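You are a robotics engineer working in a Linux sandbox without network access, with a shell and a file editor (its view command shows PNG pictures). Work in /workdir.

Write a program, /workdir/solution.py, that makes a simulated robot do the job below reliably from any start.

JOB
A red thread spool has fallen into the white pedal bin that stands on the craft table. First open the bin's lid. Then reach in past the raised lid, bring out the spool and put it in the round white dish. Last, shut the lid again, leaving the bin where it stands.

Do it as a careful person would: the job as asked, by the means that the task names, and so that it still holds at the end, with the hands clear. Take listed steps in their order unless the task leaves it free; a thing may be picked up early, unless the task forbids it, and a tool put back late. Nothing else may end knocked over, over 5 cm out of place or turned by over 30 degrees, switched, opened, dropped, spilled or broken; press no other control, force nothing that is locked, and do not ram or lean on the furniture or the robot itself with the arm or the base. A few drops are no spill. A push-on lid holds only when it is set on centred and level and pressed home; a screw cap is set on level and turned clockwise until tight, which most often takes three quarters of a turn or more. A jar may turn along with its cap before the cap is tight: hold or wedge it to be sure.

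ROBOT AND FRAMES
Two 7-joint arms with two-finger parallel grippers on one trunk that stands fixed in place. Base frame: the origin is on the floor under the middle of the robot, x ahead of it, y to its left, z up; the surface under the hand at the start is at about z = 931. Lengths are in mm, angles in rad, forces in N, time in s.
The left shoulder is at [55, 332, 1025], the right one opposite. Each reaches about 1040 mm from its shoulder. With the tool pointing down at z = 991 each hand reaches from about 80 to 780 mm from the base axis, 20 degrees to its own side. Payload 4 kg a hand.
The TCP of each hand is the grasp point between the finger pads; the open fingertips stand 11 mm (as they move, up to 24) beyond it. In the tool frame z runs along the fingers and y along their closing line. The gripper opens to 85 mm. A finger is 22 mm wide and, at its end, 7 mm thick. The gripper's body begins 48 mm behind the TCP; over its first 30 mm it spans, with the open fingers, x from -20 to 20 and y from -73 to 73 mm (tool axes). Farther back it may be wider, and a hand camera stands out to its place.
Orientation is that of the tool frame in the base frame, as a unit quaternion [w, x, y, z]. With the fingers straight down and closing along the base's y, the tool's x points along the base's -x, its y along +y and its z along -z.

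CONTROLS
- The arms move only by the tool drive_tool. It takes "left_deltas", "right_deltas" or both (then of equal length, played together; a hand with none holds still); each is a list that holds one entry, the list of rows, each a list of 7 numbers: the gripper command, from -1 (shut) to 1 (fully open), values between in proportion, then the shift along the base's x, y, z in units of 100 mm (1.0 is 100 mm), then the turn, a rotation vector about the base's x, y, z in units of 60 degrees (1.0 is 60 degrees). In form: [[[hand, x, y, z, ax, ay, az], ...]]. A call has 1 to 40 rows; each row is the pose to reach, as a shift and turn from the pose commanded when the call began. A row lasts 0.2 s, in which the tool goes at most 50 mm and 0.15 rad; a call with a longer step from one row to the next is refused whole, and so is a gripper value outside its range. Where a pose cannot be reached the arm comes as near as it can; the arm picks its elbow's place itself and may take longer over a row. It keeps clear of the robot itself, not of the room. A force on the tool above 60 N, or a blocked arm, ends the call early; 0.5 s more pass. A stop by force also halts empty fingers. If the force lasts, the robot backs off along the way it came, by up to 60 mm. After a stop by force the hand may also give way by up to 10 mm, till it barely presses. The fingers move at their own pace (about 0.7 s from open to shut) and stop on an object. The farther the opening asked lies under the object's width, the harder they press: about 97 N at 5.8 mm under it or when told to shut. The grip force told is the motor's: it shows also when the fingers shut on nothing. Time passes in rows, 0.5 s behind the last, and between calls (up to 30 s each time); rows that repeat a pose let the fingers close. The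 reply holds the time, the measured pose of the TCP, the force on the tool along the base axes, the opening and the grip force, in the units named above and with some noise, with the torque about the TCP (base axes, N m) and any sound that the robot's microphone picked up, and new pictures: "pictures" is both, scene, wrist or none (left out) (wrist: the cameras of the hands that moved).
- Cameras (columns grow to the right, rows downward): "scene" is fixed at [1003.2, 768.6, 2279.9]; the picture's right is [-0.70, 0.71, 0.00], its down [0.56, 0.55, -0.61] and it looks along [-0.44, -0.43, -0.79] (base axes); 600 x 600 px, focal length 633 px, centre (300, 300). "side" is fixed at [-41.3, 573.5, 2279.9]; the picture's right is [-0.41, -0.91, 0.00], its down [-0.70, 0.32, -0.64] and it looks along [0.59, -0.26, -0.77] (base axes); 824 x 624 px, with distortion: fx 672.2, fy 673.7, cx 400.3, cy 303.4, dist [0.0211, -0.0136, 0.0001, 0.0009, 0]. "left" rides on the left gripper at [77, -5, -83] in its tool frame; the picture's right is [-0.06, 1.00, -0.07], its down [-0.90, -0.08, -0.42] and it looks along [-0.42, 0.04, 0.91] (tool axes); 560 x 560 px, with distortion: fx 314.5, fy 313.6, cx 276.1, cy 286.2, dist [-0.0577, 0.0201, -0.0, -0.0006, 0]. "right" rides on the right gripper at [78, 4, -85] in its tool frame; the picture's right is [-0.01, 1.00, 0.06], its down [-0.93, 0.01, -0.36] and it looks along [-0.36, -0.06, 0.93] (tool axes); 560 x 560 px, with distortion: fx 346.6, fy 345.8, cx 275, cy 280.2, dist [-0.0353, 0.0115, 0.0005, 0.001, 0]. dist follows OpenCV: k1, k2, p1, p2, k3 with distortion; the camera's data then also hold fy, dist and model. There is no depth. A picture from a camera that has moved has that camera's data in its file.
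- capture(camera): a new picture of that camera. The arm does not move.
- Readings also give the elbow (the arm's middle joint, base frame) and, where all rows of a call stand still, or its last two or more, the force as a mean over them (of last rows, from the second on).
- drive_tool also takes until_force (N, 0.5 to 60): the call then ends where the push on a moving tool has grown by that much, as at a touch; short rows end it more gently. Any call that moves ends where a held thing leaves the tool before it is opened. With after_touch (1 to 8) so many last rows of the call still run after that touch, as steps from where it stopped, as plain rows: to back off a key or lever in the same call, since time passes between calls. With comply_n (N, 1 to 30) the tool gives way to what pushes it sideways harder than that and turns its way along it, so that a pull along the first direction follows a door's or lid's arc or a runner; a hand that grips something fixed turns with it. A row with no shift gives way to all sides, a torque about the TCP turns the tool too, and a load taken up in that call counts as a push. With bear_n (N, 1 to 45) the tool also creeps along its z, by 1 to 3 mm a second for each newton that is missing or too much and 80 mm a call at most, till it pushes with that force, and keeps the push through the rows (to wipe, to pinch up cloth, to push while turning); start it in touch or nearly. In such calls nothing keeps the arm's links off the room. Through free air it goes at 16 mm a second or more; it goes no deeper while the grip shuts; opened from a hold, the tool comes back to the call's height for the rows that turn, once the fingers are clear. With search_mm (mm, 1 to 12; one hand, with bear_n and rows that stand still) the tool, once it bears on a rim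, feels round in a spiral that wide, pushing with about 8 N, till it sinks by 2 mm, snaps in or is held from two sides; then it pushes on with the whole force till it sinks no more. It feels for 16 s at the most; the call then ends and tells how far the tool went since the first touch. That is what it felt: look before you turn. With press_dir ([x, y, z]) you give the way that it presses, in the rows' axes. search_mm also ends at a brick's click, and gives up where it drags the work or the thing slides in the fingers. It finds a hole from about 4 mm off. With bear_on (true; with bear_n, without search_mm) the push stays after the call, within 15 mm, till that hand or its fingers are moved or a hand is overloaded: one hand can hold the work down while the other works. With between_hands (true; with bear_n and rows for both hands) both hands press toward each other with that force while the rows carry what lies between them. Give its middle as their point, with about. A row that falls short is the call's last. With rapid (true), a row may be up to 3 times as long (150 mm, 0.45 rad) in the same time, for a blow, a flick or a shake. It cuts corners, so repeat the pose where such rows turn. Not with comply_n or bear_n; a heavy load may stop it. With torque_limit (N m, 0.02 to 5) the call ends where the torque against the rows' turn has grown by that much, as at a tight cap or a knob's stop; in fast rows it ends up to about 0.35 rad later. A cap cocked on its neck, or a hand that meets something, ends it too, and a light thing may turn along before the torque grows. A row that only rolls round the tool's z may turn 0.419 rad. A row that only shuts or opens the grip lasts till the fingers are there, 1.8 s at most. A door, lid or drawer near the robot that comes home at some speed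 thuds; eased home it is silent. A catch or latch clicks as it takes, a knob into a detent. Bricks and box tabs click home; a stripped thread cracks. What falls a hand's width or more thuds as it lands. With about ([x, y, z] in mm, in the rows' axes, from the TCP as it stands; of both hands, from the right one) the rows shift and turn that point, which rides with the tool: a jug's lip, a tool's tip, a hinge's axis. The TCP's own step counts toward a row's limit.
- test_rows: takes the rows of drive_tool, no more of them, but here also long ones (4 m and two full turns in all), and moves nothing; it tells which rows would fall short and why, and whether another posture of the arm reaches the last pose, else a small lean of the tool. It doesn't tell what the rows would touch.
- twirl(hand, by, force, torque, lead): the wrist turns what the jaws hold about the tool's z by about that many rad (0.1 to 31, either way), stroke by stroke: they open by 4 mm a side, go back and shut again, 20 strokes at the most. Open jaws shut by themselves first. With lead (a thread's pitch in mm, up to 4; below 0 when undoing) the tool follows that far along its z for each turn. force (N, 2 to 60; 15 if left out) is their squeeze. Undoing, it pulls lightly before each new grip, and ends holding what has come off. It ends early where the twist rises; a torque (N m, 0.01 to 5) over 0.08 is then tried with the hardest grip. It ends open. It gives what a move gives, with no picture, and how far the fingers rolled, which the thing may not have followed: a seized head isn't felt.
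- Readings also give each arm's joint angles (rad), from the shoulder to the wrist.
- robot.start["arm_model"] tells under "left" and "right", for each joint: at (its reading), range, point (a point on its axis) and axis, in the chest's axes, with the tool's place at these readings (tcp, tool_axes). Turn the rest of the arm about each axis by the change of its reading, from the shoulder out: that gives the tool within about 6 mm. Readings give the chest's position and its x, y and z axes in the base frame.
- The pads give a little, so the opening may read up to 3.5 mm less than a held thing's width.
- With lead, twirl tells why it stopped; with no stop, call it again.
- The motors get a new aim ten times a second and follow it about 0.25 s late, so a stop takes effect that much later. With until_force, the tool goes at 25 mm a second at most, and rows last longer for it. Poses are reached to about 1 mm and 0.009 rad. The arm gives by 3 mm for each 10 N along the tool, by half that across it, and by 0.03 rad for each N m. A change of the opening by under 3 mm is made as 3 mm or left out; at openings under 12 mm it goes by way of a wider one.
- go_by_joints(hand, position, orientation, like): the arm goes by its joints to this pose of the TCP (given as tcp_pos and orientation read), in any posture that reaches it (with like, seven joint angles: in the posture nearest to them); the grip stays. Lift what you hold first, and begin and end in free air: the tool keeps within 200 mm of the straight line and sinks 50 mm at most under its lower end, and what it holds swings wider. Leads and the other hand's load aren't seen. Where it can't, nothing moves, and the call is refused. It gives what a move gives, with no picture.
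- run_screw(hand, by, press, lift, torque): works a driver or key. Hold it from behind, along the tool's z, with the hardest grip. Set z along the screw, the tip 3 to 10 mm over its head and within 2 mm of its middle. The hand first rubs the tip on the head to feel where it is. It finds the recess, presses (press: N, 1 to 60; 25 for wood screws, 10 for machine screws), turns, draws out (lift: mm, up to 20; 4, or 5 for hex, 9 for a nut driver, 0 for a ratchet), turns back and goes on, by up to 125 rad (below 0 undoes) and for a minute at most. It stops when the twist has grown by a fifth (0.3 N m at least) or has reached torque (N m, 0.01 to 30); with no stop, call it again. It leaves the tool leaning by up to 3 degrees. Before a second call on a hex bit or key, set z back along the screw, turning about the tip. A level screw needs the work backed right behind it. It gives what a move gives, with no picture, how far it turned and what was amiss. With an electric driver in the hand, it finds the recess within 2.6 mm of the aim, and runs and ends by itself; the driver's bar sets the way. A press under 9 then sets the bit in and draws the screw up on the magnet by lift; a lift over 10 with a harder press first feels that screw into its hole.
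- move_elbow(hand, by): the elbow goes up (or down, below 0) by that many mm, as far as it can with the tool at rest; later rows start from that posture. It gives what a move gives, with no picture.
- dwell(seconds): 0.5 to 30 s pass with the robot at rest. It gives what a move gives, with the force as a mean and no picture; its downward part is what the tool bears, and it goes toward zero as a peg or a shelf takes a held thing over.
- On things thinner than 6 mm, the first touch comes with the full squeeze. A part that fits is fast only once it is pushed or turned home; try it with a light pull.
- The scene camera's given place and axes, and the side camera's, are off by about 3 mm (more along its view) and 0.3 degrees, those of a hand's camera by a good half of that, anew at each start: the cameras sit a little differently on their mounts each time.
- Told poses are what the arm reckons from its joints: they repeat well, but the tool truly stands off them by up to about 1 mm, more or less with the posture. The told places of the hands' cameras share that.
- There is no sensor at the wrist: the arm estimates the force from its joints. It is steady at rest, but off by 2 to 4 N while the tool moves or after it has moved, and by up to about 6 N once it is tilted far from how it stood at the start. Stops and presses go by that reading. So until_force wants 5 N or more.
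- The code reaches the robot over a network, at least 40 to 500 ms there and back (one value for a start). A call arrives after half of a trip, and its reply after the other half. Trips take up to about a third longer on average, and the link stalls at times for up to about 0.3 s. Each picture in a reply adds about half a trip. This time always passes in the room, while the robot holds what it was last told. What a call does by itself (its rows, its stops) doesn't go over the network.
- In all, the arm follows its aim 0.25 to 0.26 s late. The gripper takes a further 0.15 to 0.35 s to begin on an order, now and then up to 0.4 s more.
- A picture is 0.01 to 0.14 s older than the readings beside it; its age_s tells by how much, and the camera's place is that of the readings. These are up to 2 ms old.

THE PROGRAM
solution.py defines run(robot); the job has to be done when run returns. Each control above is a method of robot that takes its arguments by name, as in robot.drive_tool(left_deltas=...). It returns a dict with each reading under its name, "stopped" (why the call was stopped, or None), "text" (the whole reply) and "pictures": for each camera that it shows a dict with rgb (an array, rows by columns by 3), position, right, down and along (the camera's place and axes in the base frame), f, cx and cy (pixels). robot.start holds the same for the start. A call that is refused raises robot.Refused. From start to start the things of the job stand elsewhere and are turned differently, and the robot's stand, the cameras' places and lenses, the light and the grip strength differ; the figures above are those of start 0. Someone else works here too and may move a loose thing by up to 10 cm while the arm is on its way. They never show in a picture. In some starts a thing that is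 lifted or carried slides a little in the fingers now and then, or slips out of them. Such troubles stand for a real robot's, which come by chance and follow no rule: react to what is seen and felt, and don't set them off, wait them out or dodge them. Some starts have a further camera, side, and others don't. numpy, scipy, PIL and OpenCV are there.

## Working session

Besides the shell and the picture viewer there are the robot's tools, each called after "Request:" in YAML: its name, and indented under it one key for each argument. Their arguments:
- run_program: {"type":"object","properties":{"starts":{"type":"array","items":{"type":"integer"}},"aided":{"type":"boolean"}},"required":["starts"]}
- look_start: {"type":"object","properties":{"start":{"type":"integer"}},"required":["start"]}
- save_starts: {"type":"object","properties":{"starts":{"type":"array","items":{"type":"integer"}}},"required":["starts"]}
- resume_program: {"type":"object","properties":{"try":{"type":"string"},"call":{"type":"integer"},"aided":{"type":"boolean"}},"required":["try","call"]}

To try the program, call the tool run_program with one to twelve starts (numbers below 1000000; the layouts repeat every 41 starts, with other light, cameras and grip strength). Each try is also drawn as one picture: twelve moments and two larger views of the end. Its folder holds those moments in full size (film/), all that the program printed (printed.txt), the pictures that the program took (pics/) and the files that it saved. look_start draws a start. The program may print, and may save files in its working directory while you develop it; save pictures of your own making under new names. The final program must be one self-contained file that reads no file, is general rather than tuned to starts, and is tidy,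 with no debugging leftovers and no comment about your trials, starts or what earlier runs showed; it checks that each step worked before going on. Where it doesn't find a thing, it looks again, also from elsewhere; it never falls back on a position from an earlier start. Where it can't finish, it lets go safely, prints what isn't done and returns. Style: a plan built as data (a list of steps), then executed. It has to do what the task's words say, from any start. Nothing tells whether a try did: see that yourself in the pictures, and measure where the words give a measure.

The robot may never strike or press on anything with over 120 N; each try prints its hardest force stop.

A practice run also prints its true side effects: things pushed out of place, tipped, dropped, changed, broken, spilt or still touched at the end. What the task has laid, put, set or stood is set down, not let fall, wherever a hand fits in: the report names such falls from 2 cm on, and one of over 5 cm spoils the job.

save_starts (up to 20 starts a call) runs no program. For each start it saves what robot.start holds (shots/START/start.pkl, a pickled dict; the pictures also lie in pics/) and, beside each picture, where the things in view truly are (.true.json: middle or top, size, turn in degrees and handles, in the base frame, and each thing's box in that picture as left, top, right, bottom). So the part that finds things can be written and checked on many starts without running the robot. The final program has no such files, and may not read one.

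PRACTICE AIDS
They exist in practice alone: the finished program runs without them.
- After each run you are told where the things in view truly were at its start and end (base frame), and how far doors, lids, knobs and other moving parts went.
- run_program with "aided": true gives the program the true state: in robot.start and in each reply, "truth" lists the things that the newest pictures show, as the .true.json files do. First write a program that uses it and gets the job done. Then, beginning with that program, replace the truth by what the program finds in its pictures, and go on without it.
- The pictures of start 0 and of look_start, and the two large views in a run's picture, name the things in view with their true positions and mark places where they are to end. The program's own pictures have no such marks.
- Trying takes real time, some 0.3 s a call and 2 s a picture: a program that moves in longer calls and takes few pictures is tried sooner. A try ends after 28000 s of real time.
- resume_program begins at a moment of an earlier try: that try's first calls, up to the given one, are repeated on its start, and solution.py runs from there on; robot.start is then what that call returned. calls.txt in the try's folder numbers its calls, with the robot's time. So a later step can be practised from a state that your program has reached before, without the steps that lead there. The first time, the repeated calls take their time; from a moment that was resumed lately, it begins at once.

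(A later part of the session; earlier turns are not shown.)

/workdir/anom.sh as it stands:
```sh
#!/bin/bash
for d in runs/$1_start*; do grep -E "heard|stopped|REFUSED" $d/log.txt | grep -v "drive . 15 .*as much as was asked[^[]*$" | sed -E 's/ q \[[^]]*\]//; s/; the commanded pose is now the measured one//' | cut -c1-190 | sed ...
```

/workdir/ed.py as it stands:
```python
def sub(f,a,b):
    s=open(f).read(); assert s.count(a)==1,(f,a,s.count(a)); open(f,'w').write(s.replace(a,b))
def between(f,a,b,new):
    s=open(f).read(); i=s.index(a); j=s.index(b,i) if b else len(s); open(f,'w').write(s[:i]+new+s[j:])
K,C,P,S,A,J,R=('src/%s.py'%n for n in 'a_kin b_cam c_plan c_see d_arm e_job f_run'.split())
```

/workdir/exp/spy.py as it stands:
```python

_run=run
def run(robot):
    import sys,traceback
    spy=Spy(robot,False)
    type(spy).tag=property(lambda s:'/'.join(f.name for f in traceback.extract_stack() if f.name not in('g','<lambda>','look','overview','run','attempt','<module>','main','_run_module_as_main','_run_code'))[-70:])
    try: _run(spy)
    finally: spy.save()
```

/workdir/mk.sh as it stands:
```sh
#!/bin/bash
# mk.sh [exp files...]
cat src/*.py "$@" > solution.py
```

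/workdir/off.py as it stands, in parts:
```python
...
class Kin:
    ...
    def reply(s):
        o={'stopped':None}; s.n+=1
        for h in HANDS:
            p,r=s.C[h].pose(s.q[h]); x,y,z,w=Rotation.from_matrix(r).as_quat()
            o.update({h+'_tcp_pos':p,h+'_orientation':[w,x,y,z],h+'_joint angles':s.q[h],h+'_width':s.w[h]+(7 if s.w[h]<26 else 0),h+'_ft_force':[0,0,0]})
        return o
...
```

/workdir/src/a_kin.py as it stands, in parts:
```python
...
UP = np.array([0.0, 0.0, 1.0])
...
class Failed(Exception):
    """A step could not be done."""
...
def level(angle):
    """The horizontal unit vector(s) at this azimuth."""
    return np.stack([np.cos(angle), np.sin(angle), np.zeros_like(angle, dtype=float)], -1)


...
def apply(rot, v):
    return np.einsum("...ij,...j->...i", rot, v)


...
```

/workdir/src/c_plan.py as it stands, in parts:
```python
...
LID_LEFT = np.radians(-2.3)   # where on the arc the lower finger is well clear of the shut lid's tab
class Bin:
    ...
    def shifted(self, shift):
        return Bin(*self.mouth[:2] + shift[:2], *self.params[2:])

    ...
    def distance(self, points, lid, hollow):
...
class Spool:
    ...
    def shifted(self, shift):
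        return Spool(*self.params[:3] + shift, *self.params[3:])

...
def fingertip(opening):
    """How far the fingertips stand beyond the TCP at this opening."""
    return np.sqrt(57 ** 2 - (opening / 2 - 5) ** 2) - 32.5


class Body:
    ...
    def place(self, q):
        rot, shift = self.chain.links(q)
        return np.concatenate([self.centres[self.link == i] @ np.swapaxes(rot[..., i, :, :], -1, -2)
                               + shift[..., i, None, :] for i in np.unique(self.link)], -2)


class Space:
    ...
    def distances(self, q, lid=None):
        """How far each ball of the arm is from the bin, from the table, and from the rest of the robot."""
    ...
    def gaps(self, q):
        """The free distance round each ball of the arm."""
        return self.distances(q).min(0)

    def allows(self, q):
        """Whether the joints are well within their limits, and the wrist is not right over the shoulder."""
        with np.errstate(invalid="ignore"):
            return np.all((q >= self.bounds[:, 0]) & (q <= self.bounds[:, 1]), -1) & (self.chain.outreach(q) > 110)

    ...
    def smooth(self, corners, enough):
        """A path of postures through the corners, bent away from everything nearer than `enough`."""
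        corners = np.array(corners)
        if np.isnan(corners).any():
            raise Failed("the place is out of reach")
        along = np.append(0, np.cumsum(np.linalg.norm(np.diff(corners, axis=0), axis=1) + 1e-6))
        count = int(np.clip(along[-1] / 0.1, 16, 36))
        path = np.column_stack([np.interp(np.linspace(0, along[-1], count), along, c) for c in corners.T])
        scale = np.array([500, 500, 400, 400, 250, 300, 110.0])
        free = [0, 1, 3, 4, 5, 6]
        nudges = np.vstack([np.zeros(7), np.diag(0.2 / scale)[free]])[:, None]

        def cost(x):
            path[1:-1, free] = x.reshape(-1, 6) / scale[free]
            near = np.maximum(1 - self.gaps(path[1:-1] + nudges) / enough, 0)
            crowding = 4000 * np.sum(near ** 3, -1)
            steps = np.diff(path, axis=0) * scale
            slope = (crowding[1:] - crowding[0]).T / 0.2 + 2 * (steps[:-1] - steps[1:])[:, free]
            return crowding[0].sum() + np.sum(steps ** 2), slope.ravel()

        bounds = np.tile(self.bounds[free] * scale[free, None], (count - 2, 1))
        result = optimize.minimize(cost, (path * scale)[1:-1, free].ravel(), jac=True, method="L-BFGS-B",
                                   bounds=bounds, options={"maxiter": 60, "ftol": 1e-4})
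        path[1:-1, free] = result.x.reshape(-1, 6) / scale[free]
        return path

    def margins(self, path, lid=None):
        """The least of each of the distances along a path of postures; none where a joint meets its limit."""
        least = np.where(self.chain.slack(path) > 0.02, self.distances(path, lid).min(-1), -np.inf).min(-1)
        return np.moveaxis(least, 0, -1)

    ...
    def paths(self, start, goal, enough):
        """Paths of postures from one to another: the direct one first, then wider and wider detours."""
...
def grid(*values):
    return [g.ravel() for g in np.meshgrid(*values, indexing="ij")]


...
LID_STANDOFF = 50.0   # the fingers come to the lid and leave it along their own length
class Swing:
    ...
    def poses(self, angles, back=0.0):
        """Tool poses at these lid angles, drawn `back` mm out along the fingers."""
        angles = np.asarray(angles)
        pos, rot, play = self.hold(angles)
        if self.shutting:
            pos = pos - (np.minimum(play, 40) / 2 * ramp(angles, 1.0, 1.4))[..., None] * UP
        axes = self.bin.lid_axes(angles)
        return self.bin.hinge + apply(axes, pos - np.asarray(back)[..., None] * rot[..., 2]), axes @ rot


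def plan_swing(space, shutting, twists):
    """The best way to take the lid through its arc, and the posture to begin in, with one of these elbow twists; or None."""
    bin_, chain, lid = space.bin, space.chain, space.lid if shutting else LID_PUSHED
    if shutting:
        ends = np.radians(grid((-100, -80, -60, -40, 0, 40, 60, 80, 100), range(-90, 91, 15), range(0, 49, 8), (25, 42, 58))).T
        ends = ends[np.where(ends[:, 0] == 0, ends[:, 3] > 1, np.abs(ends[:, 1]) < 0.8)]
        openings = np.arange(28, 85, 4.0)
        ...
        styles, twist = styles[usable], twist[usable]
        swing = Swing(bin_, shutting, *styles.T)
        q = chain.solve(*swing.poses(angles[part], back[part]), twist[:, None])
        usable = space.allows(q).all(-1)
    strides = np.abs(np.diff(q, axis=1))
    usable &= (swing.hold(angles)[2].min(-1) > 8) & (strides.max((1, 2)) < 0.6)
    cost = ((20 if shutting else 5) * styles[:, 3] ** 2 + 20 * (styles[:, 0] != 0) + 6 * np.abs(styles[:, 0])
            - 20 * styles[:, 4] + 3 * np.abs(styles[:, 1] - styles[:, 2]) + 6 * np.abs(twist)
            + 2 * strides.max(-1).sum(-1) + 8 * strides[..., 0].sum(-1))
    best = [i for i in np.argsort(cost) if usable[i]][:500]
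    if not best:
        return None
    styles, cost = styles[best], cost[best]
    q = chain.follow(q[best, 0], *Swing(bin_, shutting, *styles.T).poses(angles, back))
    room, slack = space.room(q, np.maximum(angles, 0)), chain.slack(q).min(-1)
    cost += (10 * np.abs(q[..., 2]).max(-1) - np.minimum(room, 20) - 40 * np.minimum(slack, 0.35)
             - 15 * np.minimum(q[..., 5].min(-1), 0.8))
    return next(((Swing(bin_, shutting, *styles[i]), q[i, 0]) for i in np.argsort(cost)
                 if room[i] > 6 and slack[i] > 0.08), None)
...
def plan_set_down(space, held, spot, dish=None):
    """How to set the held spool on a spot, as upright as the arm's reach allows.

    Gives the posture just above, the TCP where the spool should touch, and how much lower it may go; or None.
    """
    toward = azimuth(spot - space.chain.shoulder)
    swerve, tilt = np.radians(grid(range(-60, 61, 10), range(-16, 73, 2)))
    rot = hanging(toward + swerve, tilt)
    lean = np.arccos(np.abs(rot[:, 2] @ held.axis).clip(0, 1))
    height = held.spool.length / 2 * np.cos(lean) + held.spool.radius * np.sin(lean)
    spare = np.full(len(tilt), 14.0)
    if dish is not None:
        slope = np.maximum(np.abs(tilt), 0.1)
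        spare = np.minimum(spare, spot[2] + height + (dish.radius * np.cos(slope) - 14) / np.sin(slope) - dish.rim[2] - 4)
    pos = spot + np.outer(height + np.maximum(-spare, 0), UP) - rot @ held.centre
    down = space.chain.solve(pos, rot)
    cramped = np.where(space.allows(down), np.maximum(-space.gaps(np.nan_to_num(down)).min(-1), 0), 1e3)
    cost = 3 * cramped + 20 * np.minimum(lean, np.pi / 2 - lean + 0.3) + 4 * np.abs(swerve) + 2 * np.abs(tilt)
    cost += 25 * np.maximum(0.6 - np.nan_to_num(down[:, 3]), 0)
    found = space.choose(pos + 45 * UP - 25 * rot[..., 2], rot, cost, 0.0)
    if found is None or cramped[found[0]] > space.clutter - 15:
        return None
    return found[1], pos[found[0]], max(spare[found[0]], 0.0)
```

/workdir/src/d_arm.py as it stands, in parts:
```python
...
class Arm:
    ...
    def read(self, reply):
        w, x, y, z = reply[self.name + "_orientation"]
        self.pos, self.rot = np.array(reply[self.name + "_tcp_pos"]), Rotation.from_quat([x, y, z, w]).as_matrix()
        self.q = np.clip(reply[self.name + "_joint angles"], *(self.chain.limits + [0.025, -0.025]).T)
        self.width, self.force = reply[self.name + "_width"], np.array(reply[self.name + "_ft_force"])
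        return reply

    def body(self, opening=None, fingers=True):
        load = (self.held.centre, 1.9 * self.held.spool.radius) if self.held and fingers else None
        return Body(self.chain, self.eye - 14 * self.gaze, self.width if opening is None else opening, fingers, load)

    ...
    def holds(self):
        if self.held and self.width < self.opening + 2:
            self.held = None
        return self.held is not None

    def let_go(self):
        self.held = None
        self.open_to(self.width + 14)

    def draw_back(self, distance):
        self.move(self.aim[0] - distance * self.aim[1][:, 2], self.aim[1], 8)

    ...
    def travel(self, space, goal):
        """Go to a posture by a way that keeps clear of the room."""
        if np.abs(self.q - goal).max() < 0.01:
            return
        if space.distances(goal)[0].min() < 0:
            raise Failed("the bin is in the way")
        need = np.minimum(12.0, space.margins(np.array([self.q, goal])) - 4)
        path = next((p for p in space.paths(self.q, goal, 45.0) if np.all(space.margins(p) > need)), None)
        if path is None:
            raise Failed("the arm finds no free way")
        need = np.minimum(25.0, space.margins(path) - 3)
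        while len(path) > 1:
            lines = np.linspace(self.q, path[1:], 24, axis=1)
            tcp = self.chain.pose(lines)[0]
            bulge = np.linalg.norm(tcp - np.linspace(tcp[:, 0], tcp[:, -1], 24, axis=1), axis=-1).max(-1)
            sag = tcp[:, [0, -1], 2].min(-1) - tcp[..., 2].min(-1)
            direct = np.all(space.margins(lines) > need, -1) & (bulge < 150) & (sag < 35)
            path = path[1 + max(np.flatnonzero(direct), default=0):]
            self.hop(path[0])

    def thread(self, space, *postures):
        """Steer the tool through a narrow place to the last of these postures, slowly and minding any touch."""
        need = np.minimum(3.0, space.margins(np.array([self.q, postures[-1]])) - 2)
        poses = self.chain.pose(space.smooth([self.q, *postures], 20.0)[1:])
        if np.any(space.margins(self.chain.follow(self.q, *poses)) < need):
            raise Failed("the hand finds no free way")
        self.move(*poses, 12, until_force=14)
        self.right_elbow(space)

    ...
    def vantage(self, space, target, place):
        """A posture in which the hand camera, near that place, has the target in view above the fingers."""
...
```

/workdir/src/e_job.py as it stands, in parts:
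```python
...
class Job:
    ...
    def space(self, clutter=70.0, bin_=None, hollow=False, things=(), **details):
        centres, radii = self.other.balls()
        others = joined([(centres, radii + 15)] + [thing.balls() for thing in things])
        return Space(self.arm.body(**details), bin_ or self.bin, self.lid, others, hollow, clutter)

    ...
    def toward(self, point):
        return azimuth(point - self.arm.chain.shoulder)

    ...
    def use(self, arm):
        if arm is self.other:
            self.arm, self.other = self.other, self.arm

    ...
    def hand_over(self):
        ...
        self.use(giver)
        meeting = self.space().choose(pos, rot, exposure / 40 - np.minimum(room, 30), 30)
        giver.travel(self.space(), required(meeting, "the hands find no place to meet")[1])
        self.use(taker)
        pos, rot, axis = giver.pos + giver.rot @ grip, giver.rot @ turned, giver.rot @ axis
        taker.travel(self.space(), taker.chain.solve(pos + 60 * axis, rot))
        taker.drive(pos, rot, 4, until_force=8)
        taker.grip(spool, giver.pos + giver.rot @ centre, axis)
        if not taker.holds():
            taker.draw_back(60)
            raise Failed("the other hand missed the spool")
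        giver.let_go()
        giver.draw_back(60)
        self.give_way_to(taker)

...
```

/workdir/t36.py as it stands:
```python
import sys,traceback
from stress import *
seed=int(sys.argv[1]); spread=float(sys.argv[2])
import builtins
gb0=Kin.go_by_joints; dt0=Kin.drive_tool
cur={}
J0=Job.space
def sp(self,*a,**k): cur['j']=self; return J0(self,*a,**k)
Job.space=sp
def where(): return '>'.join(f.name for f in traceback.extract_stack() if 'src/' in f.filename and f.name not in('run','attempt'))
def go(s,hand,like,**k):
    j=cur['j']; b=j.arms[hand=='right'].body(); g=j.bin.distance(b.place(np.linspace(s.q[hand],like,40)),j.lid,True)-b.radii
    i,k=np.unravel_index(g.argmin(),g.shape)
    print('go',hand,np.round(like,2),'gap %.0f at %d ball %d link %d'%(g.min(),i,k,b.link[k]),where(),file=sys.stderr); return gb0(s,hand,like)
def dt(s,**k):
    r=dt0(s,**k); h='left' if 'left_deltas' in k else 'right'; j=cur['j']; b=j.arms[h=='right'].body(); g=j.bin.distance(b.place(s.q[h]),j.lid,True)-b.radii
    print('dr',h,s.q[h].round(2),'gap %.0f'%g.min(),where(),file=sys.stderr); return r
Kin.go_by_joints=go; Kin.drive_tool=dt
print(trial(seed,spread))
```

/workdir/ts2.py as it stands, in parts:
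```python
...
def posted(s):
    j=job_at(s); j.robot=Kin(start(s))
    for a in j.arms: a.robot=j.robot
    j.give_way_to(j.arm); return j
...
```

```bash
cd /workdir && python3 - <<'E'
from ed import *
sub(J,'''        if not taker.holds():
            taker.draw_back(60)
            raise Failed("the other hand missed the spool")
        giver.let_go()
        giver.draw_back(60)
''','''        if taker.holds():
            giver.let_go()
        taker.draw_back(60)
        if not taker.holds():
            raise Failed("the other hand missed the spool")
''')
sub(P,'''    cramped = np.where(space.allows(down), np.maximum(-space.gaps(np.nan_to_num(down)).min(-1), 0), 1e3)
''','''    margins = space.margins(np.nan_to_num(down)[:, None])
    cramped = np.where(space.allows(down) & (margins[:, 0] > 0), np.maximum([15, 0, 0] - margins, 0).sum(-1), 1e3)
''')
sub(P,'''        return self.bin.hinge + apply(axes, pos - np.asarray(back)[..., None] * rot[..., 2]), axes @ rot
''','''        return self.bin.hinge + apply(axes, pos - np.asarray(back)[..., None] * rot[..., 2]), axes @ rot

    def leeway(self, angle):
        """How far the fingertips are from the lid at this angle when the hand stands off."""
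        pos, rot = self.poses([angle], LID_STANDOFF)
        across, side, opening = *grid((-11, 11), (-0.5, 0.5)), self.style[-1]
        corners = np.stack(np.broadcast_arrays(across, side * opening, fingertip(opening)), -1)
        return self.bin.distance(pos + apply(rot, corners), max(angle, 0), False).min(-1)
''')
sub(P,'''            + 2 * strides.max(-1).sum(-1) + 8 * strides[..., 0].sum(-1))
''','''            + 2 * strides.max(-1).sum(-1) + 8 * strides[..., 0].sum(-1)
            + 3 * sum(np.maximum(15 - swing.leeway(angle), 0) for angle in (LID_LEFT, lid)))
''')
E
for s in 60 45 44 76 96 41 42 71; do echo == $s; python3 t36.py $s 1 2>&1 | cut -c1-250 | grep -E -B1 -A1 '^go.*gap (-[0-9]+|[0-3]) at|Bin object|Error'; done
```

```text
== 60
go left [-0.74 -0.44  0.    2.   -1.23  1.21  1.41] gap 54 at 35 ball 41 link 6 withdraw>look_at>face>travel>hop>swing_joints
(<off.Bin object at 0x7f6f2e3a4050>, array([-55.12,  43.14,   0.  ]), ['The job is done.'])
== 45
go left [-0.79 -0.43  0.    1.62 -1.2   1.46  1.13] gap 175 at 32 ball 48 link 6 withdraw>look_at>face>travel>hop>swing_joints
(<off.Bin object at 0x7f5529c5c050>, array([-59.03,  37.63,   0.  ]), ['The spool is out of reach: drawing the bin 128 mm nearer, to be put back.', 'The job is done.'])
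== 44
go right [-0.95 -0.41  0.    2.39 -1.35  1.37  1.92] gap 80 at 35 ball 48 link 6 withdraw>look_at>face>travel>hop>swing_joints
(<off.Bin object at 0x7f795d440050>, array([-29.99, -63.25,   0.  ]), ['The job is done.'])
== 76
go left [-1.59 -0.33  0.    1.8  -1.2   1.79  1.99] gap 22 at 0 ball 41 link 6 withdraw>look_at>face>travel>hop>swing_joints
(<off.Bin object at 0x7ff43757c050>, array([11.47, 69.05,  0.  ]), ['The spool is out of reach: drawing the bin 66 mm nearer, to be put back.', 'The job is done.'])
== 96
go right [ 1.25 -0.38  0.    2.23  1.17  1.23 -1.68] gap 24 at 0 ball 41 link 6 withdraw>look_at>face>travel>hop>swing_joints
(<off.Bin object at 0x7f3053564050>, array([ 59.45, -36.96,   0.  ]), ['The job is done.'])
== 41
go left [ 0.9  -0.48  0.    1.81  1.2   1.66 -1.34] gap 29 at 2 ball 46 link 6 withdraw>look_at>face>travel>hop>swing_joints
(<off.Bin object at 0x7f81ef95c050>, array([-37.41,  59.16,   0.  ]), ['The spool is out of reach: drawing the bin 61 mm nearer, to be put back.', 'The job is done.'])
== 42
go left [-1.36 -0.34  0.    1.84 -1.17  1.83  2.05] gap 15 at 0 ball 41 link 6 withdraw>look_at>face>travel>hop>swing_joints
(<off.Bin object at 0x7ff292bf8050>, array([48.41, 50.56,  0.  ]), ['The job is done.'])
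== 71
go left [-1.73 -0.4   0.    1.97 -1.18  1.89  2.17] gap 102 at 33 ball 41 link 6 withdraw>look_at>face>travel>hop>swing_joints
(<off.Bin object at 0x7fd9252b4050>, array([-0., -0.,  0.]), ['The job is done.'])
```

```bash
cd /workdir && sed -i 's/the other hand missed the spool/the other hand has not got the spool/' src/e_job.py && (python3 stress.py 0 41 0.25 > /tmp/s1.txt 2>&1 & python3 stress.py 101 41 1 > /tmp/s2.txt 2>&1 & wait); cat /tmp/s1.txt /tmp/s2.txt; ./mk.sh exp/common.py exp/spy.py
```

```text
total 41 bad 0
103 21 [ 500.1  472.4  132.2  955.1 1355.8   -1.6] off FAIL ['bring out the spool: the spool lies too deep for the arm']
total 39 bad 1
```

Request:
run_program:
  starts: [116,205,208,209,219,224,239,240,241,243]

```text
start 116: the program ran to its end; ended at 199 s after 74 calls; force stops 0; side effects: none; picture: runs/041_start116/film.png
truly, at the start (base frame, mm): pedal bin lid middle [547.0, 17.0, 1091.0], turned to -0.0 degrees (shut 0.0, open 94.0); white sorting dish middle [785.0, -164.0, 802.0], turned -105.0 degrees; pedal middle [454.0, -96.0, 818.0], turned to -0.0 degrees (shut 0.0, open 6.0); oblong card blank middle [621.0, 363.0, 785.0], turned -61.0 degrees
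truly, at the end (base frame, mm): pedal bin lid middle [547.0, 17.0, 1091.0], turned to -0.0 degrees (shut 0.0, open 94.0); thread spool middle [777.0, -161.0, 803.0], turned -83.0 degrees; white sorting dish middle [780.0, -163.0, 802.0], turned -106.0 degrees; pedal middle [454.0, -96.0, 818.0], turned to -0.0 degrees (shut 0.0, open 6.0); pedal bin middle [547.0, 17.0, 930.0], turned -40.0 degrees
truly, parts that move: pedal bin lid turns from 0 (shut) to 94 (open) degrees: -0 at the start, -0 to 91.8 on the way, -0 at the end; pedal turns from 0 (shut) to 6 (open) degrees: -0 at the start, -0 to -0 on the way, -0 at the end; embossing press crank turns from 0 (shut) to 360 (open) degrees: 0 at the start, 0 to 0 on the way, 0 at the end
leave the bin shut and in its place: the arm finds no free way
The job is done.

start 205: the program ran to its end; ended at 199 s after 74 calls; force stops 0; side effects: none; picture: runs/041_start205/film.png
truly, at the start (base frame, mm): pedal bin lid middle [526.0, 542.0, 1329.0], turned to -0.0 degrees (shut 0.0, open 94.0); white sorting dish middle [932.0, 132.0, 950.0], turned -119.0 degrees; hello stamp middle [600.0, -401.0, 944.0], turned -96.0 degrees; brown powdered gift tag middle [613.0, -464.0, 931.0], turned -91.0 degrees; thanks stamp middle [664.0, -394.0, 944.0], turned -89.0 degrees; grey powdered gift tag middle [615.0, -518.0, 931.0], turned -95.0 degrees; pedal bin middle [527.0, 543.0, 1120.0], turned -31.0 degrees; pedal middle [440.0, 399.0, 973.0], turned to 0.0 degrees (shut 0.0, open 6.0); black ink pad lid middle [765.0, -386.0, 947.0], turned -104.0 degrees; black ink pad middle [765.0, -386.0, 940.0], turned -104.0 degrees
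truly, at the end (base frame, mm): pedal bin lid middle [527.0, 543.0, 1329.0], turned to -0.0 degrees (shut 0.0, open 94.0); thread spool middle [933.0, 139.0, 950.0], turned -107.0 degrees; white sorting dish middle [931.0, 132.0, 950.0], turned -119.0 degrees; pedal bin middle [527.0, 544.0, 1120.0], turned -31.0 degrees; pedal middle [440.0, 399.0, 973.0], turned to 0.0 degrees (shut 0.0, open 6.0)
truly, parts that move: pedal bin lid turns from 0 (shut) to 94 (open) degrees: -0 at the start, -0 to 94 on the way, -0 at the end; pedal turns from 0 (shut) to 6 (open) degrees: 0 at the start, 0 to 0.4 on the way, 0 at the end
The job is done.

start 208: the program ran to its end; ended at 198 s after 71 calls; force stops 0; side effects: none; picture: runs/041_start208/film.png
truly, at the start (base frame, mm): pedal bin lid middle [654.0, -133.0, 1155.0], turned to -0.0 degrees (shut 0.0, open 94.0); white sorting dish middle [746.0, -447.0, 814.0], turned 8.0 degrees; pedal middle [531.0, -218.0, 835.0], turned to 0.0 degrees (shut 0.0, open 6.0); pedal bin middle [654.0, -133.0, 967.0], turned -56.0 degrees
truly, at the end (base frame, mm): pedal bin lid middle [654.0, -134.0, 1155.0], turned to -0.0 degrees (shut 0.0, open 94.0); thread spool middle [747.0, -448.0, 821.0], turned -144.0 degrees; white sorting dish middle [746.0, -447.0, 814.0], turned 8.0 degrees; pedal middle [531.0, -217.0, 835.0], turned to 0.0 degrees (shut 0.0, open 6.0); pedal bin middle [655.0, -133.0, 967.0], turned -56.0 degrees
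truly, parts that move: pedal bin lid turns from 0 (shut) to 94 (open) degrees: -0 at the start, -0 to 94 on the way, -0 at the end; pedal turns from 0 (shut) to 6 (open) degrees: 0 at the start, 0 to 0.9 on the way, 0 at the end
The job is done.

start 209: the program ran to its end; ended at 293 s after 122 calls; force stops 0; side effects: none; picture: runs/041_start209/film.png
truly, at the start (base frame, mm): pedal bin lid middle [667.0, 104.0, 1338.0], turned to -0.0 degrees (shut 0.0, open 94.0); white sorting dish middle [915.0, -142.0, 983.0], turned -22.0 degrees; pedal bin middle [667.0, 105.0, 1142.0], turned -31.0 degrees; pedal middle [589.0, -23.0, 1004.0], turned to -0.0 degrees (shut 0.0, open 6.0)
truly, at the end (base frame, mm): pedal bin lid middle [670.0, 103.0, 1338.0], turned to -0.0 degrees (shut 0.0, open 94.0); thread spool middle [902.0, -149.0, 984.0], turned 104.0 degrees; white sorting dish middle [915.0, -142.0, 983.0], turned -22.0 degrees
truly, parts that move: pedal bin lid turns from 0 (shut) to 94 (open) degrees: -0 at the start, -0 to 94 on the way, -0 at the end; pedal turns from 0 (shut) to 6 (open) degrees: -0 at the start, -0 to -0 on the way, -0 at the end
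The spool is out of reach: drawing the bin 90 mm nearer, to be put back.
The job is done.

start 219: the program ran to its end; ended at 206 s after 75 calls; force stops 0; side effects: none; picture: runs/041_start219/film.png
truly, at the start (base frame, mm): pedal bin lid middle [690.0, -234.0, 1110.0], turned to -0.0 degrees (shut 0.0, open 94.0); white sorting dish middle [771.0, -545.0, 801.0], turned -148.0 degrees; pedal middle [557.0, -265.0, 819.0], turned to -0.0 degrees (shut 0.0, open 6.0); pedal bin middle [691.0, -234.0, 939.0], turned -77.0 degrees
truly, at the end (base frame, mm): pedal bin lid middle [690.0, -234.0, 1110.0], turned to -0.0 degrees (shut 0.0, open 94.0); thread spool middle [785.0, -550.0, 809.0], turned 159.0 degrees; white sorting dish middle [771.0, -546.0, 801.0], turned -148.0 degrees; pedal middle [557.0, -265.0, 819.0], turned to -0.0 degrees (shut 0.0, open 6.0)
truly, parts that move: pedal bin lid turns from 0 (shut) to 94 (open) degrees: -0 at the start, -0 to 91.7 on the way, -0 at the end; pedal turns from 0 (shut) to 6 (open) degrees: -0 at the start, -0 to -0 on the way, -0 at the end
The job is done.

start 224: the program ran to its end; ended at 269 s after 96 calls; force stops 0; side effects: none; picture: runs/041_start224/film.png
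truly, at the start (base frame, mm): pedal bin lid middle [633.0, 281.0, 1313.0], turned to -0.0 degrees (shut 0.0, open 94.0); white sorting dish middle [1001.0, -109.0, 971.0], turned -15.0 degrees; pedal middle [528.0, 182.0, 989.0], turned to -0.0 degrees (shut 0.0, open 6.0); pedal bin middle [634.0, 282.0, 1122.0], turned -47.0 degrees; black fine-liner pen middle [768.0, 448.0, 955.0], turned -135.0 degrees
truly, at the end (base frame, mm): pedal bin lid middle [633.0, 281.0, 1313.0], turned to -0.0 degrees (shut 0.0, open 94.0); thread spool middle [999.0, -107.0, 972.0], turned -77.0 degrees; white sorting dish middle [1002.0, -109.0, 971.0], turned -15.0 degrees; pedal bin middle [634.0, 282.0, 1122.0], turned -47.0 degrees; pedal middle [528.0, 182.0, 989.0], turned to -0.0 degrees (shut 0.0, open 6.0)
truly, parts that move: pedal bin lid turns from 0 (shut) to 94 (open) degrees: -0 at the start, -0 to 91.5 on the way, -0 at the end; pedal turns from 0 (shut) to 6 (open) degrees: -0 at the start, -0 to -0 on the way, -0 at the end; tweezers arm turns from 3 (shut) to 0 (open) degrees: 2.6 at the start, 2.6 to 2.6 on the way, 2.6 at the end
The job is done.

start 239: the program ran to its end; ended at 273 s after 89 calls; force stops 0; side effects: none; picture: runs/041_start239/film.png
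truly, at the start (base frame, mm): pedal bin lid middle [547.0, 17.0, 1091.0], turned to -0.0 degrees (shut 0.0, open 94.0); white sorting dish middle [785.0, -164.0, 802.0], turned -105.0 degrees; pedal middle [454.0, -96.0, 818.0], turned to -0.0 degrees (shut 0.0, open 6.0); oblong card blank middle [621.0, 363.0, 785.0], turned -61.0 degrees
truly, at the end (base frame, mm): pedal bin lid middle [547.0, 17.0, 1091.0], turned to -0.0 degrees (shut 0.0, open 94.0); thread spool middle [791.0, -163.0, 810.0], turned 77.0 degrees; white sorting dish middle [786.0, -164.0, 802.0], turned -105.0 degrees; pedal middle [454.0, -96.0, 818.0], turned to -0.0 degrees (shut 0.0, open 6.0); pedal bin middle [547.0, 17.0, 930.0], turned -40.0 degrees
truly, parts that move: pedal bin lid turns from 0 (shut) to 94 (open) degrees: -0 at the start, -0 to 91.4 on the way, -0 at the end; pedal turns from 0 (shut) to 6 (open) degrees: -0 at the start, -0 to -0 on the way, -0 at the end; embossing press crank turns from 0 (shut) to 360 (open) degrees: 0 at the start, 0 to 0 on the way, 0 at the end; embossing folder lid turns from 0 (shut) to 180 (open) degrees: -0 at the start, -0 to -0 on the way, -0 at the end; embossing press bed slides from 0 (shut) to 237 (open) mm: 0 at the start, 0 to 0 on the way, 0 at the end
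leave the bin shut and in its place: the arm finds no free way
The job is done.

start 240: the program ran to its end; ended at 209 s after 78 calls; force stops 0; side effects: none; picture: runs/041_start240/film.png
truly, at the start (base frame, mm): pedal bin lid middle [573.0, 368.0, 1280.0], turned to -0.0 degrees (shut 0.0, open 94.0); white sorting dish middle [952.0, 26.0, 909.0], turned -122.0 degrees; pedal middle [482.0, 273.0, 933.0], turned to -0.0 degrees (shut 0.0, open 6.0); pedal bin middle [574.0, 369.0, 1076.0], turned -44.0 degrees; hello stamp middle [669.0, -473.0, 903.0], turned -93.0 degrees; black fine-liner pen middle [672.0, 544.0, 897.0], turned -128.0 degrees; brown powdered gift tag middle [684.0, -528.0, 892.0], turned -88.0 degrees; thanks stamp middle [726.0, -464.0, 903.0], turned -86.0 degrees; fine-liner cap middle [713.0, 510.0, 897.0], turned -128.0 degrees
truly, at the end (base frame, mm): pedal bin lid middle [573.0, 368.0, 1280.0], turned to -0.0 degrees (shut 0.0, open 94.0); thread spool middle [947.0, 33.0, 910.0], turned -107.0 degrees; white sorting dish middle [953.0, 26.0, 909.0], turned -122.0 degrees; pedal bin middle [574.0, 369.0, 1076.0], turned -44.0 degrees
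truly, parts that move: pedal bin lid turns from 0 (shut) to 94 (open) degrees: -0 at the start, -0 to 91.2 on the way, -0 at the end; pedal turns from 0 (shut) to 6 (open) degrees: -0 at the start, -0 to -0 on the way, -0 at the end
The job is done.

start 241: the program ran to its end; ended at 296 s after 117 calls; force stops 0; side effects: none; picture: runs/041_start241/film.png
truly, at the start (base frame, mm): pedal bin lid middle [696.0, 204.0, 1334.0], turned to -0.0 degrees (shut 0.0, open 94.0); white sorting dish middle [997.0, -11.0, 965.0], turned -151.0 degrees; pedal bin middle [696.0, 205.0, 1130.0], turned -7.0 degrees; pedal middle [677.0, 42.0, 987.0], turned to -0.0 degrees (shut 0.0, open 6.0)
truly, at the end (base frame, mm): pedal bin lid middle [698.0, 206.0, 1334.0], turned to -0.0 degrees (shut 0.0, open 94.0); thread spool middle [989.0, -20.0, 966.0], turned 114.0 degrees; white sorting dish middle [996.0, -13.0, 965.0], turned -146.0 degrees
truly, parts that move: pedal bin lid turns from 0 (shut) to 94 (open) degrees: -0 at the start, -0 to 94 on the way, -0 at the end; pedal turns from 0 (shut) to 6 (open) degrees: -0 at the start, -0 to -0 on the way, -0 at the end
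The spool is out of reach: drawing the bin 117 mm nearer, to be put back.
The job is done.

start 243: the program ran to its end; ended at 192 s after 74 calls; force stops 0; side effects: none; picture: runs/041_start243/film.png
truly, at the start (base frame, mm): pedal bin lid middle [575.0, 501.0, 1335.0], turned to -0.0 degrees (shut 0.0, open 94.0); white sorting dish middle [972.0, 92.0, 969.0], turned 163.0 degrees; hello stamp middle [573.0, -438.0, 960.0], turned -100.0 degrees; brown powdered gift tag middle [582.0, -501.0, 947.0], turned -95.0 degrees; thanks stamp middle [638.0, -434.0, 960.0], turned -93.0 degrees; grey powdered gift tag middle [581.0, -556.0, 947.0], turned -99.0 degrees; black ink pad lid middle [741.0, -433.0, 962.0], turned -108.0 degrees; black ink pad middle [741.0, -433.0, 955.0], turned -108.0 degrees; clear piercing ruler middle [752.0, -235.0, 951.0], turned -171.0 degrees; foam-taped card layer middle [752.0, -224.0, 948.0], turned -100.0 degrees; pedal bin middle [575.0, 503.0, 1131.0], turned -22.0 degrees; watercolour card middle [722.0, -544.0, 947.0], turned -97.0 degrees
truly, at the end (base frame, mm): pedal bin lid middle [575.0, 501.0, 1335.0], turned to -0.0 degrees (shut 0.0, open 94.0); thread spool middle [955.0, 93.0, 969.0], turned -105.0 degrees; white sorting dish middle [973.0, 92.0, 969.0], turned 163.0 degrees; pedal bin middle [575.0, 503.0, 1131.0], turned -22.0 degrees
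truly, parts that move: pedal bin lid turns from 0 (shut) to 94 (open) degrees: -0 at the start, -0 to 94 on the way, -0 at the end; pedal turns from 0 (shut) to 6 (open) degrees: 0 at the start, 0 to 0.3 on the way, 0 at the end
The job is done.
```

```bash
cd /workdir && ./anom.sh 041; tail -12 runs/041_start116/log.txt | cut -c1-220
```

```text
209 go_by_joints REFUSED it found no way there; nothing moved [ 0.26  0.49  0.    2.13 -1.84  1.54  2.63]
241 go_by_joints REFUSED it found no way there; nothing moved [ 0.22  0.64  0.    0.67 -1.51  1.36  1.3 ]
241 go_by_joints REFUSED it found no way there; nothing moved [-0.37  0.72  0.    0.54 -1.71  1.91  1.24]
63 go_by l  t 179.6 [ 582.  162. 1377.] F [1.6, 0.0, 1.9] w 32.0 q [ 0.03  0.04  0.06  1.26 -0.73  1.07  0.8 ]  
64 capture scene shut_lid/swing_lid/measure_bin
65 capture right shut_lid/swing_lid/measure_bin
66 capture left shut_lid/swing_lid/measure_bin
67 drive l 7 t 183.0 [ 616.  133. 1351.] F [0.2, 1.4, 1.6] w 32.0 q [ 0.08  0.11  0.02  1.26 -0.7   0.96  0.78]  
68 drive l 21 t 187.8 [ 495.  -16. 1287.] F [0.7, 0.2, 1.1] w 32.0 q [ 0.65  0.09 -0.46  1.54  1.06  1.   -0.4 ]  
69 drive l 21 t 192.6 [ 437.  -91. 1110.] F [1.6, 1.3, -0.8] w 32.0 q [ 1.18  0.73 -0.38  1.69  1.66  1.77 -0.85]  
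70 drive l 19 t 196.9 [ 436.  -92. 1082.] F [1.0, 0.5, 0.6] w 32.0 q [ 1.25  0.8  -0.27  1.72  1.67  1.78 -0.9 ]  
71 drive l 7 t 198.9 [ 386. -101. 1081.] F [2.9, 1.9, 0.4] w 32.0 q [ 1.42  0.8  -0.16  1.7   1.55  1.78 -0.91]  
72 capture scene shut_lid/swing_lid/measure_bin
73 capture right shut_lid/swing_lid/measure_bin
74 capture left shut_lid/swing_lid/measure_bin
```

View /workdir/runs/041_start116/film.png

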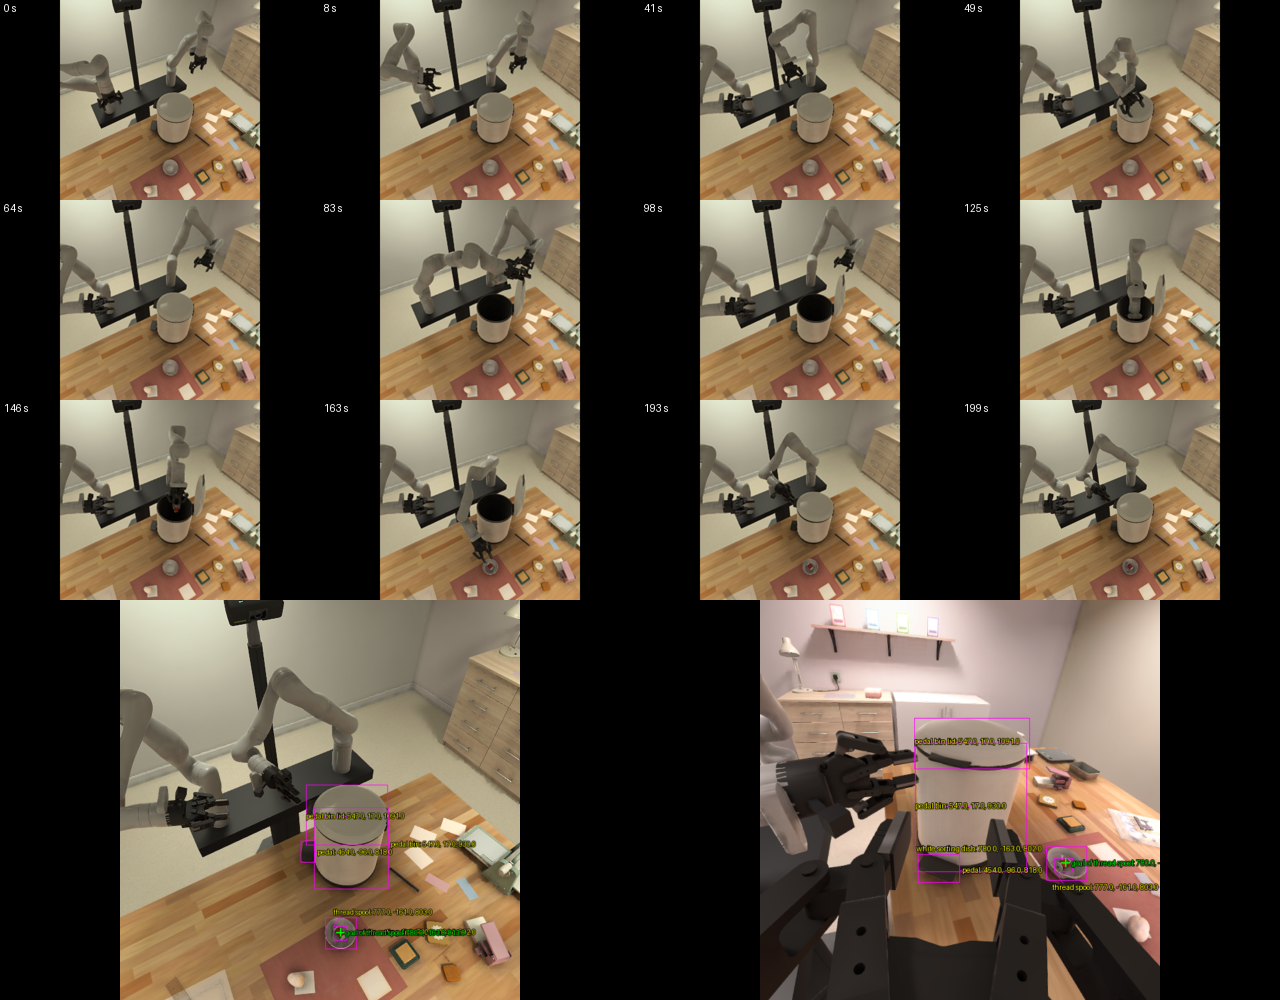

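```bash
cd /workdir && cat > t34.py <<'E'
from ts2 import *
for q0 in ([1.42,0.8,-0.16,1.7,1.55,1.78,-0.91],[1.42,0.79,-0.17,1.71,1.54,1.78,-0.91]):
  for dx in (0,-3,3):
    j=posted(34); j.bin=j.bin.shifted(np.array([dx,0,0]))
    a=j.arms[0]; j.use(a)
    j.robot.q['left']=np.array(q0); j.robot.w['left']=32; a.read(j.robot.reply()); a.aim=(a.pos,a.rot)
    sp=j.space(); t=j.bin.mouth-60*UP; goal=a.vantage(sp,t,t+450*(np.sin(.6)*UP-np.cos(.6)*level(j.toward(t))))
    d=sp.distances(a.q); print(goal,sp.margins(a.q[None]),d[2].argmin(),sp.body.place(a.q)[d[2].argmin()])
    print([sp.margins(p).round().tolist() for p in sp.paths(a.q,goal,45.)])
E
python3 t34.py
```

```text
[ 2.17 -0.25  0.    2.4   1.17  1.64 -2.68] [ 27.3  157.41 -22.59] 3 [ 110.57   33.06 1318.61]
[[1.0, 157.0, -23.0], [-36.0, 80.0, -53.0], [1.0, 157.0, -23.0], [-2.0, 157.0, -28.0], [4.0, 157.0, -23.0], [11.0, 157.0, -23.0], [1.0, 157.0, -23.0], [4.0, 157.0, -23.0], [1.0, 157.0, -23.0], [12.0, 103.0, -23.0]]
[-0.95 -0.18  0.    2.29 -1.08  1.68  2.63] [ 25.44 157.41 -22.59] 3 [ 110.57   33.06 1318.61]
[[2.0, 125.0, -23.0], [5.0, 139.0, -23.0], [2.0, 152.0, -23.0], [10.0, 147.0, -23.0], [2.0, 154.0, -23.0], [7.0, 157.0, -23.0], [2.0, 157.0, -23.0], [7.0, 157.0, -23.0], [2.0, 153.0, -23.0], [6.0, 157.0, -23.0]]
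[-0.93 -0.18  0.    2.29 -1.09  1.66  2.62] [ 29.32 157.41 -22.59] 3 [ 110.57   33.06 1318.61]
[[3.0, 123.0, -23.0], [6.0, 136.0, -23.0], [3.0, 151.0, -23.0], [13.0, 147.0, -23.0], [2.0, 154.0, -23.0], [11.0, 157.0, -23.0], [3.0, 157.0, -23.0], [11.0, 157.0, -23.0], [3.0, 152.0, -23.0], [10.0, 157.0, -23.0]]
[ 2.17 -0.25  0.    2.4   1.17  1.64 -2.68] [ 28.38 158.   -23.03] 4 [ 103.95   -2.16 1272.07]
[[2.0, 158.0, -23.0], [-34.0, 84.0, -54.0], [2.0, 158.0, -23.0], [1.0, 158.0, -27.0], [2.0, 158.0, -23.0], [11.0, 158.0, -23.0], [2.0, 158.0, -23.0], [5.0, 158.0, -23.0], [2.0, 158.0, -23.0], [12.0, 103.0, -23.0]]
[-0.95 -0.18  0.    2.29 -1.08  1.68  2.63] [ 26.24 158.   -23.03] 4 [ 103.95   -2.16 1272.07]
[[1.0, 125.0, -23.0], [6.0, 139.0, -23.0], [3.0, 153.0, -23.0], [10.0, 147.0, -23.0], [2.0, 155.0, -23.0], [7.0, 158.0, -23.0], [2.0, 158.0, -23.0], [8.0, 158.0, -23.0], [2.0, 154.0, -23.0], [7.0, 158.0, -23.0]]
[-0.93 -0.18  0.    2.29 -1.09  1.66  2.62] [ 30.64 158.   -23.03] 4 [ 103.95   -2.16 1272.07]
[[4.0, 123.0, -23.0], [7.0, 137.0, -23.0], [5.0, 152.0, -23.0], [13.0, 147.0, -23.0], [5.0, 154.0, -23.0], [10.0, 158.0, -23.0], [5.0, 158.0, -23.0], [12.0, 158.0, -23.0], [5.0, 152.0, -23.0], [10.0, 158.0, -23.0]]
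```

```bash
cd /workdir && python3 - <<'E'
from ed import *
sub(P,'''    def allows(self, q):''','''    def tightest(self, *postures):
        """The least of each of the distances in these postures."""
        return self.distances(np.array(postures)).min((1, 2))

    def allows(self, q):''')
sub(P,'''        nudges = np.vstack([np.zeros(7), np.diag(0.2 / scale)[free]])[:, None]
''','''        nudges = np.vstack([np.zeros(7), np.diag(0.2 / scale)[free]])[:, None]
        excused = np.maximum(-2 * self.tightest(corners[0], corners[-1]), 0).reshape(3, 1, 1, 1)
        excused[0] = 0   # a safety distance that the path's ends break anyway must not crowd it against the bin
''')
sub(P,'''self.gaps(path[1:-1] + nudges) / enough, 0)''','''(self.distances(path[1:-1] + nudges) + excused).min(0) / enough, 0)''')
sub(A,'''        if space.distances(goal)[0].min() < 0:''','''        if space.tightest(goal)[0] < 0:''')
sub(A,'''space.margins(np.array([self.q, goal])) - 4''','''space.tightest(self.q, goal) - 4''')
sub(A,'''space.margins(np.array([self.q, postures[-1]])) - 2''','''space.tightest(self.q, postures[-1]) - 2''')
E
python3 t34.py
```

```text
[ 2.17 -0.25  0.    2.4   1.17  1.64 -2.68] [ 27.3  157.41 -22.59] 3 [ 110.57   33.06 1318.61]
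[[27.0, 157.0, -95.0], [-36.0, 80.0, -53.0], [20.0, 157.0, -23.0], [-2.0, 157.0, -28.0], [20.0, 157.0, -23.0], [11.0, 157.0, -23.0], [21.0, 157.0, -23.0], [4.0, 157.0, -23.0], [21.0, 157.0, -23.0], [12.0, 103.0, -23.0]]
[-0.95 -0.18  0.    2.29 -1.08  1.68  2.63] [ 25.44 157.41 -22.59] 3 [ 110.57   33.06 1318.61]
[[10.0, 141.0, -23.0], [5.0, 139.0, -23.0], [9.0, 157.0, -23.0], [10.0, 147.0, -23.0], [10.0, 157.0, -23.0], [7.0, 157.0, -23.0], [10.0, 157.0, -23.0], [7.0, 157.0, -23.0], [10.0, 157.0, -23.0], [6.0, 157.0, -23.0]]
[-0.93 -0.18  0.    2.29 -1.09  1.66  2.62] [ 29.32 157.41 -22.59] 3 [ 110.57   33.06 1318.61]
[[21.0, 133.0, -23.0], [6.0, 136.0, -23.0], [14.0, 157.0, -23.0], [13.0, 147.0, -23.0], [15.0, 157.0, -23.0], [11.0, 157.0, -23.0], [15.0, 157.0, -23.0], [11.0, 157.0, -23.0], [15.0, 157.0, -23.0], [10.0, 157.0, -23.0]]
[ 2.17 -0.25  0.    2.4   1.17  1.64 -2.68] [ 28.38 158.   -23.03] 4 [ 103.95   -2.16 1272.07]
[[28.0, 158.0, -96.0], [-34.0, 84.0, -54.0], [20.0, 158.0, -23.0], [1.0, 158.0, -27.0], [20.0, 158.0, -23.0], [11.0, 158.0, -23.0], [21.0, 158.0, -23.0], [5.0, 158.0, -23.0], [21.0, 158.0, -23.0], [12.0, 103.0, -23.0]]
[-0.95 -0.18  0.    2.29 -1.08  1.68  2.63] [ 26.24 158.   -23.03] 4 [ 103.95   -2.16 1272.07]
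[[19.0, 128.0, -23.0], [6.0, 139.0, -23.0], [12.0, 157.0, -23.0], [10.0, 147.0, -23.0], [12.0, 158.0, -23.0], [7.0, 158.0, -23.0], [12.0, 158.0, -23.0], [8.0, 158.0, -23.0], [12.0, 158.0, -23.0], [7.0, 158.0, -23.0]]
[-0.93 -0.18  0.    2.29 -1.09  1.66  2.62] [ 30.64 158.   -23.03] 4 [ 103.95   -2.16 1272.07]
[[24.0, 124.0, -23.0], [7.0, 137.0, -23.0], [16.0, 158.0, -23.0], [13.0, 147.0, -23.0], [16.0, 158.0, -23.0], [10.0, 158.0, -23.0], [16.0, 158.0, -23.0], [12.0, 158.0, -23.0], [16.0, 158.0, -23.0], [10.0, 158.0, -23.0]]
```

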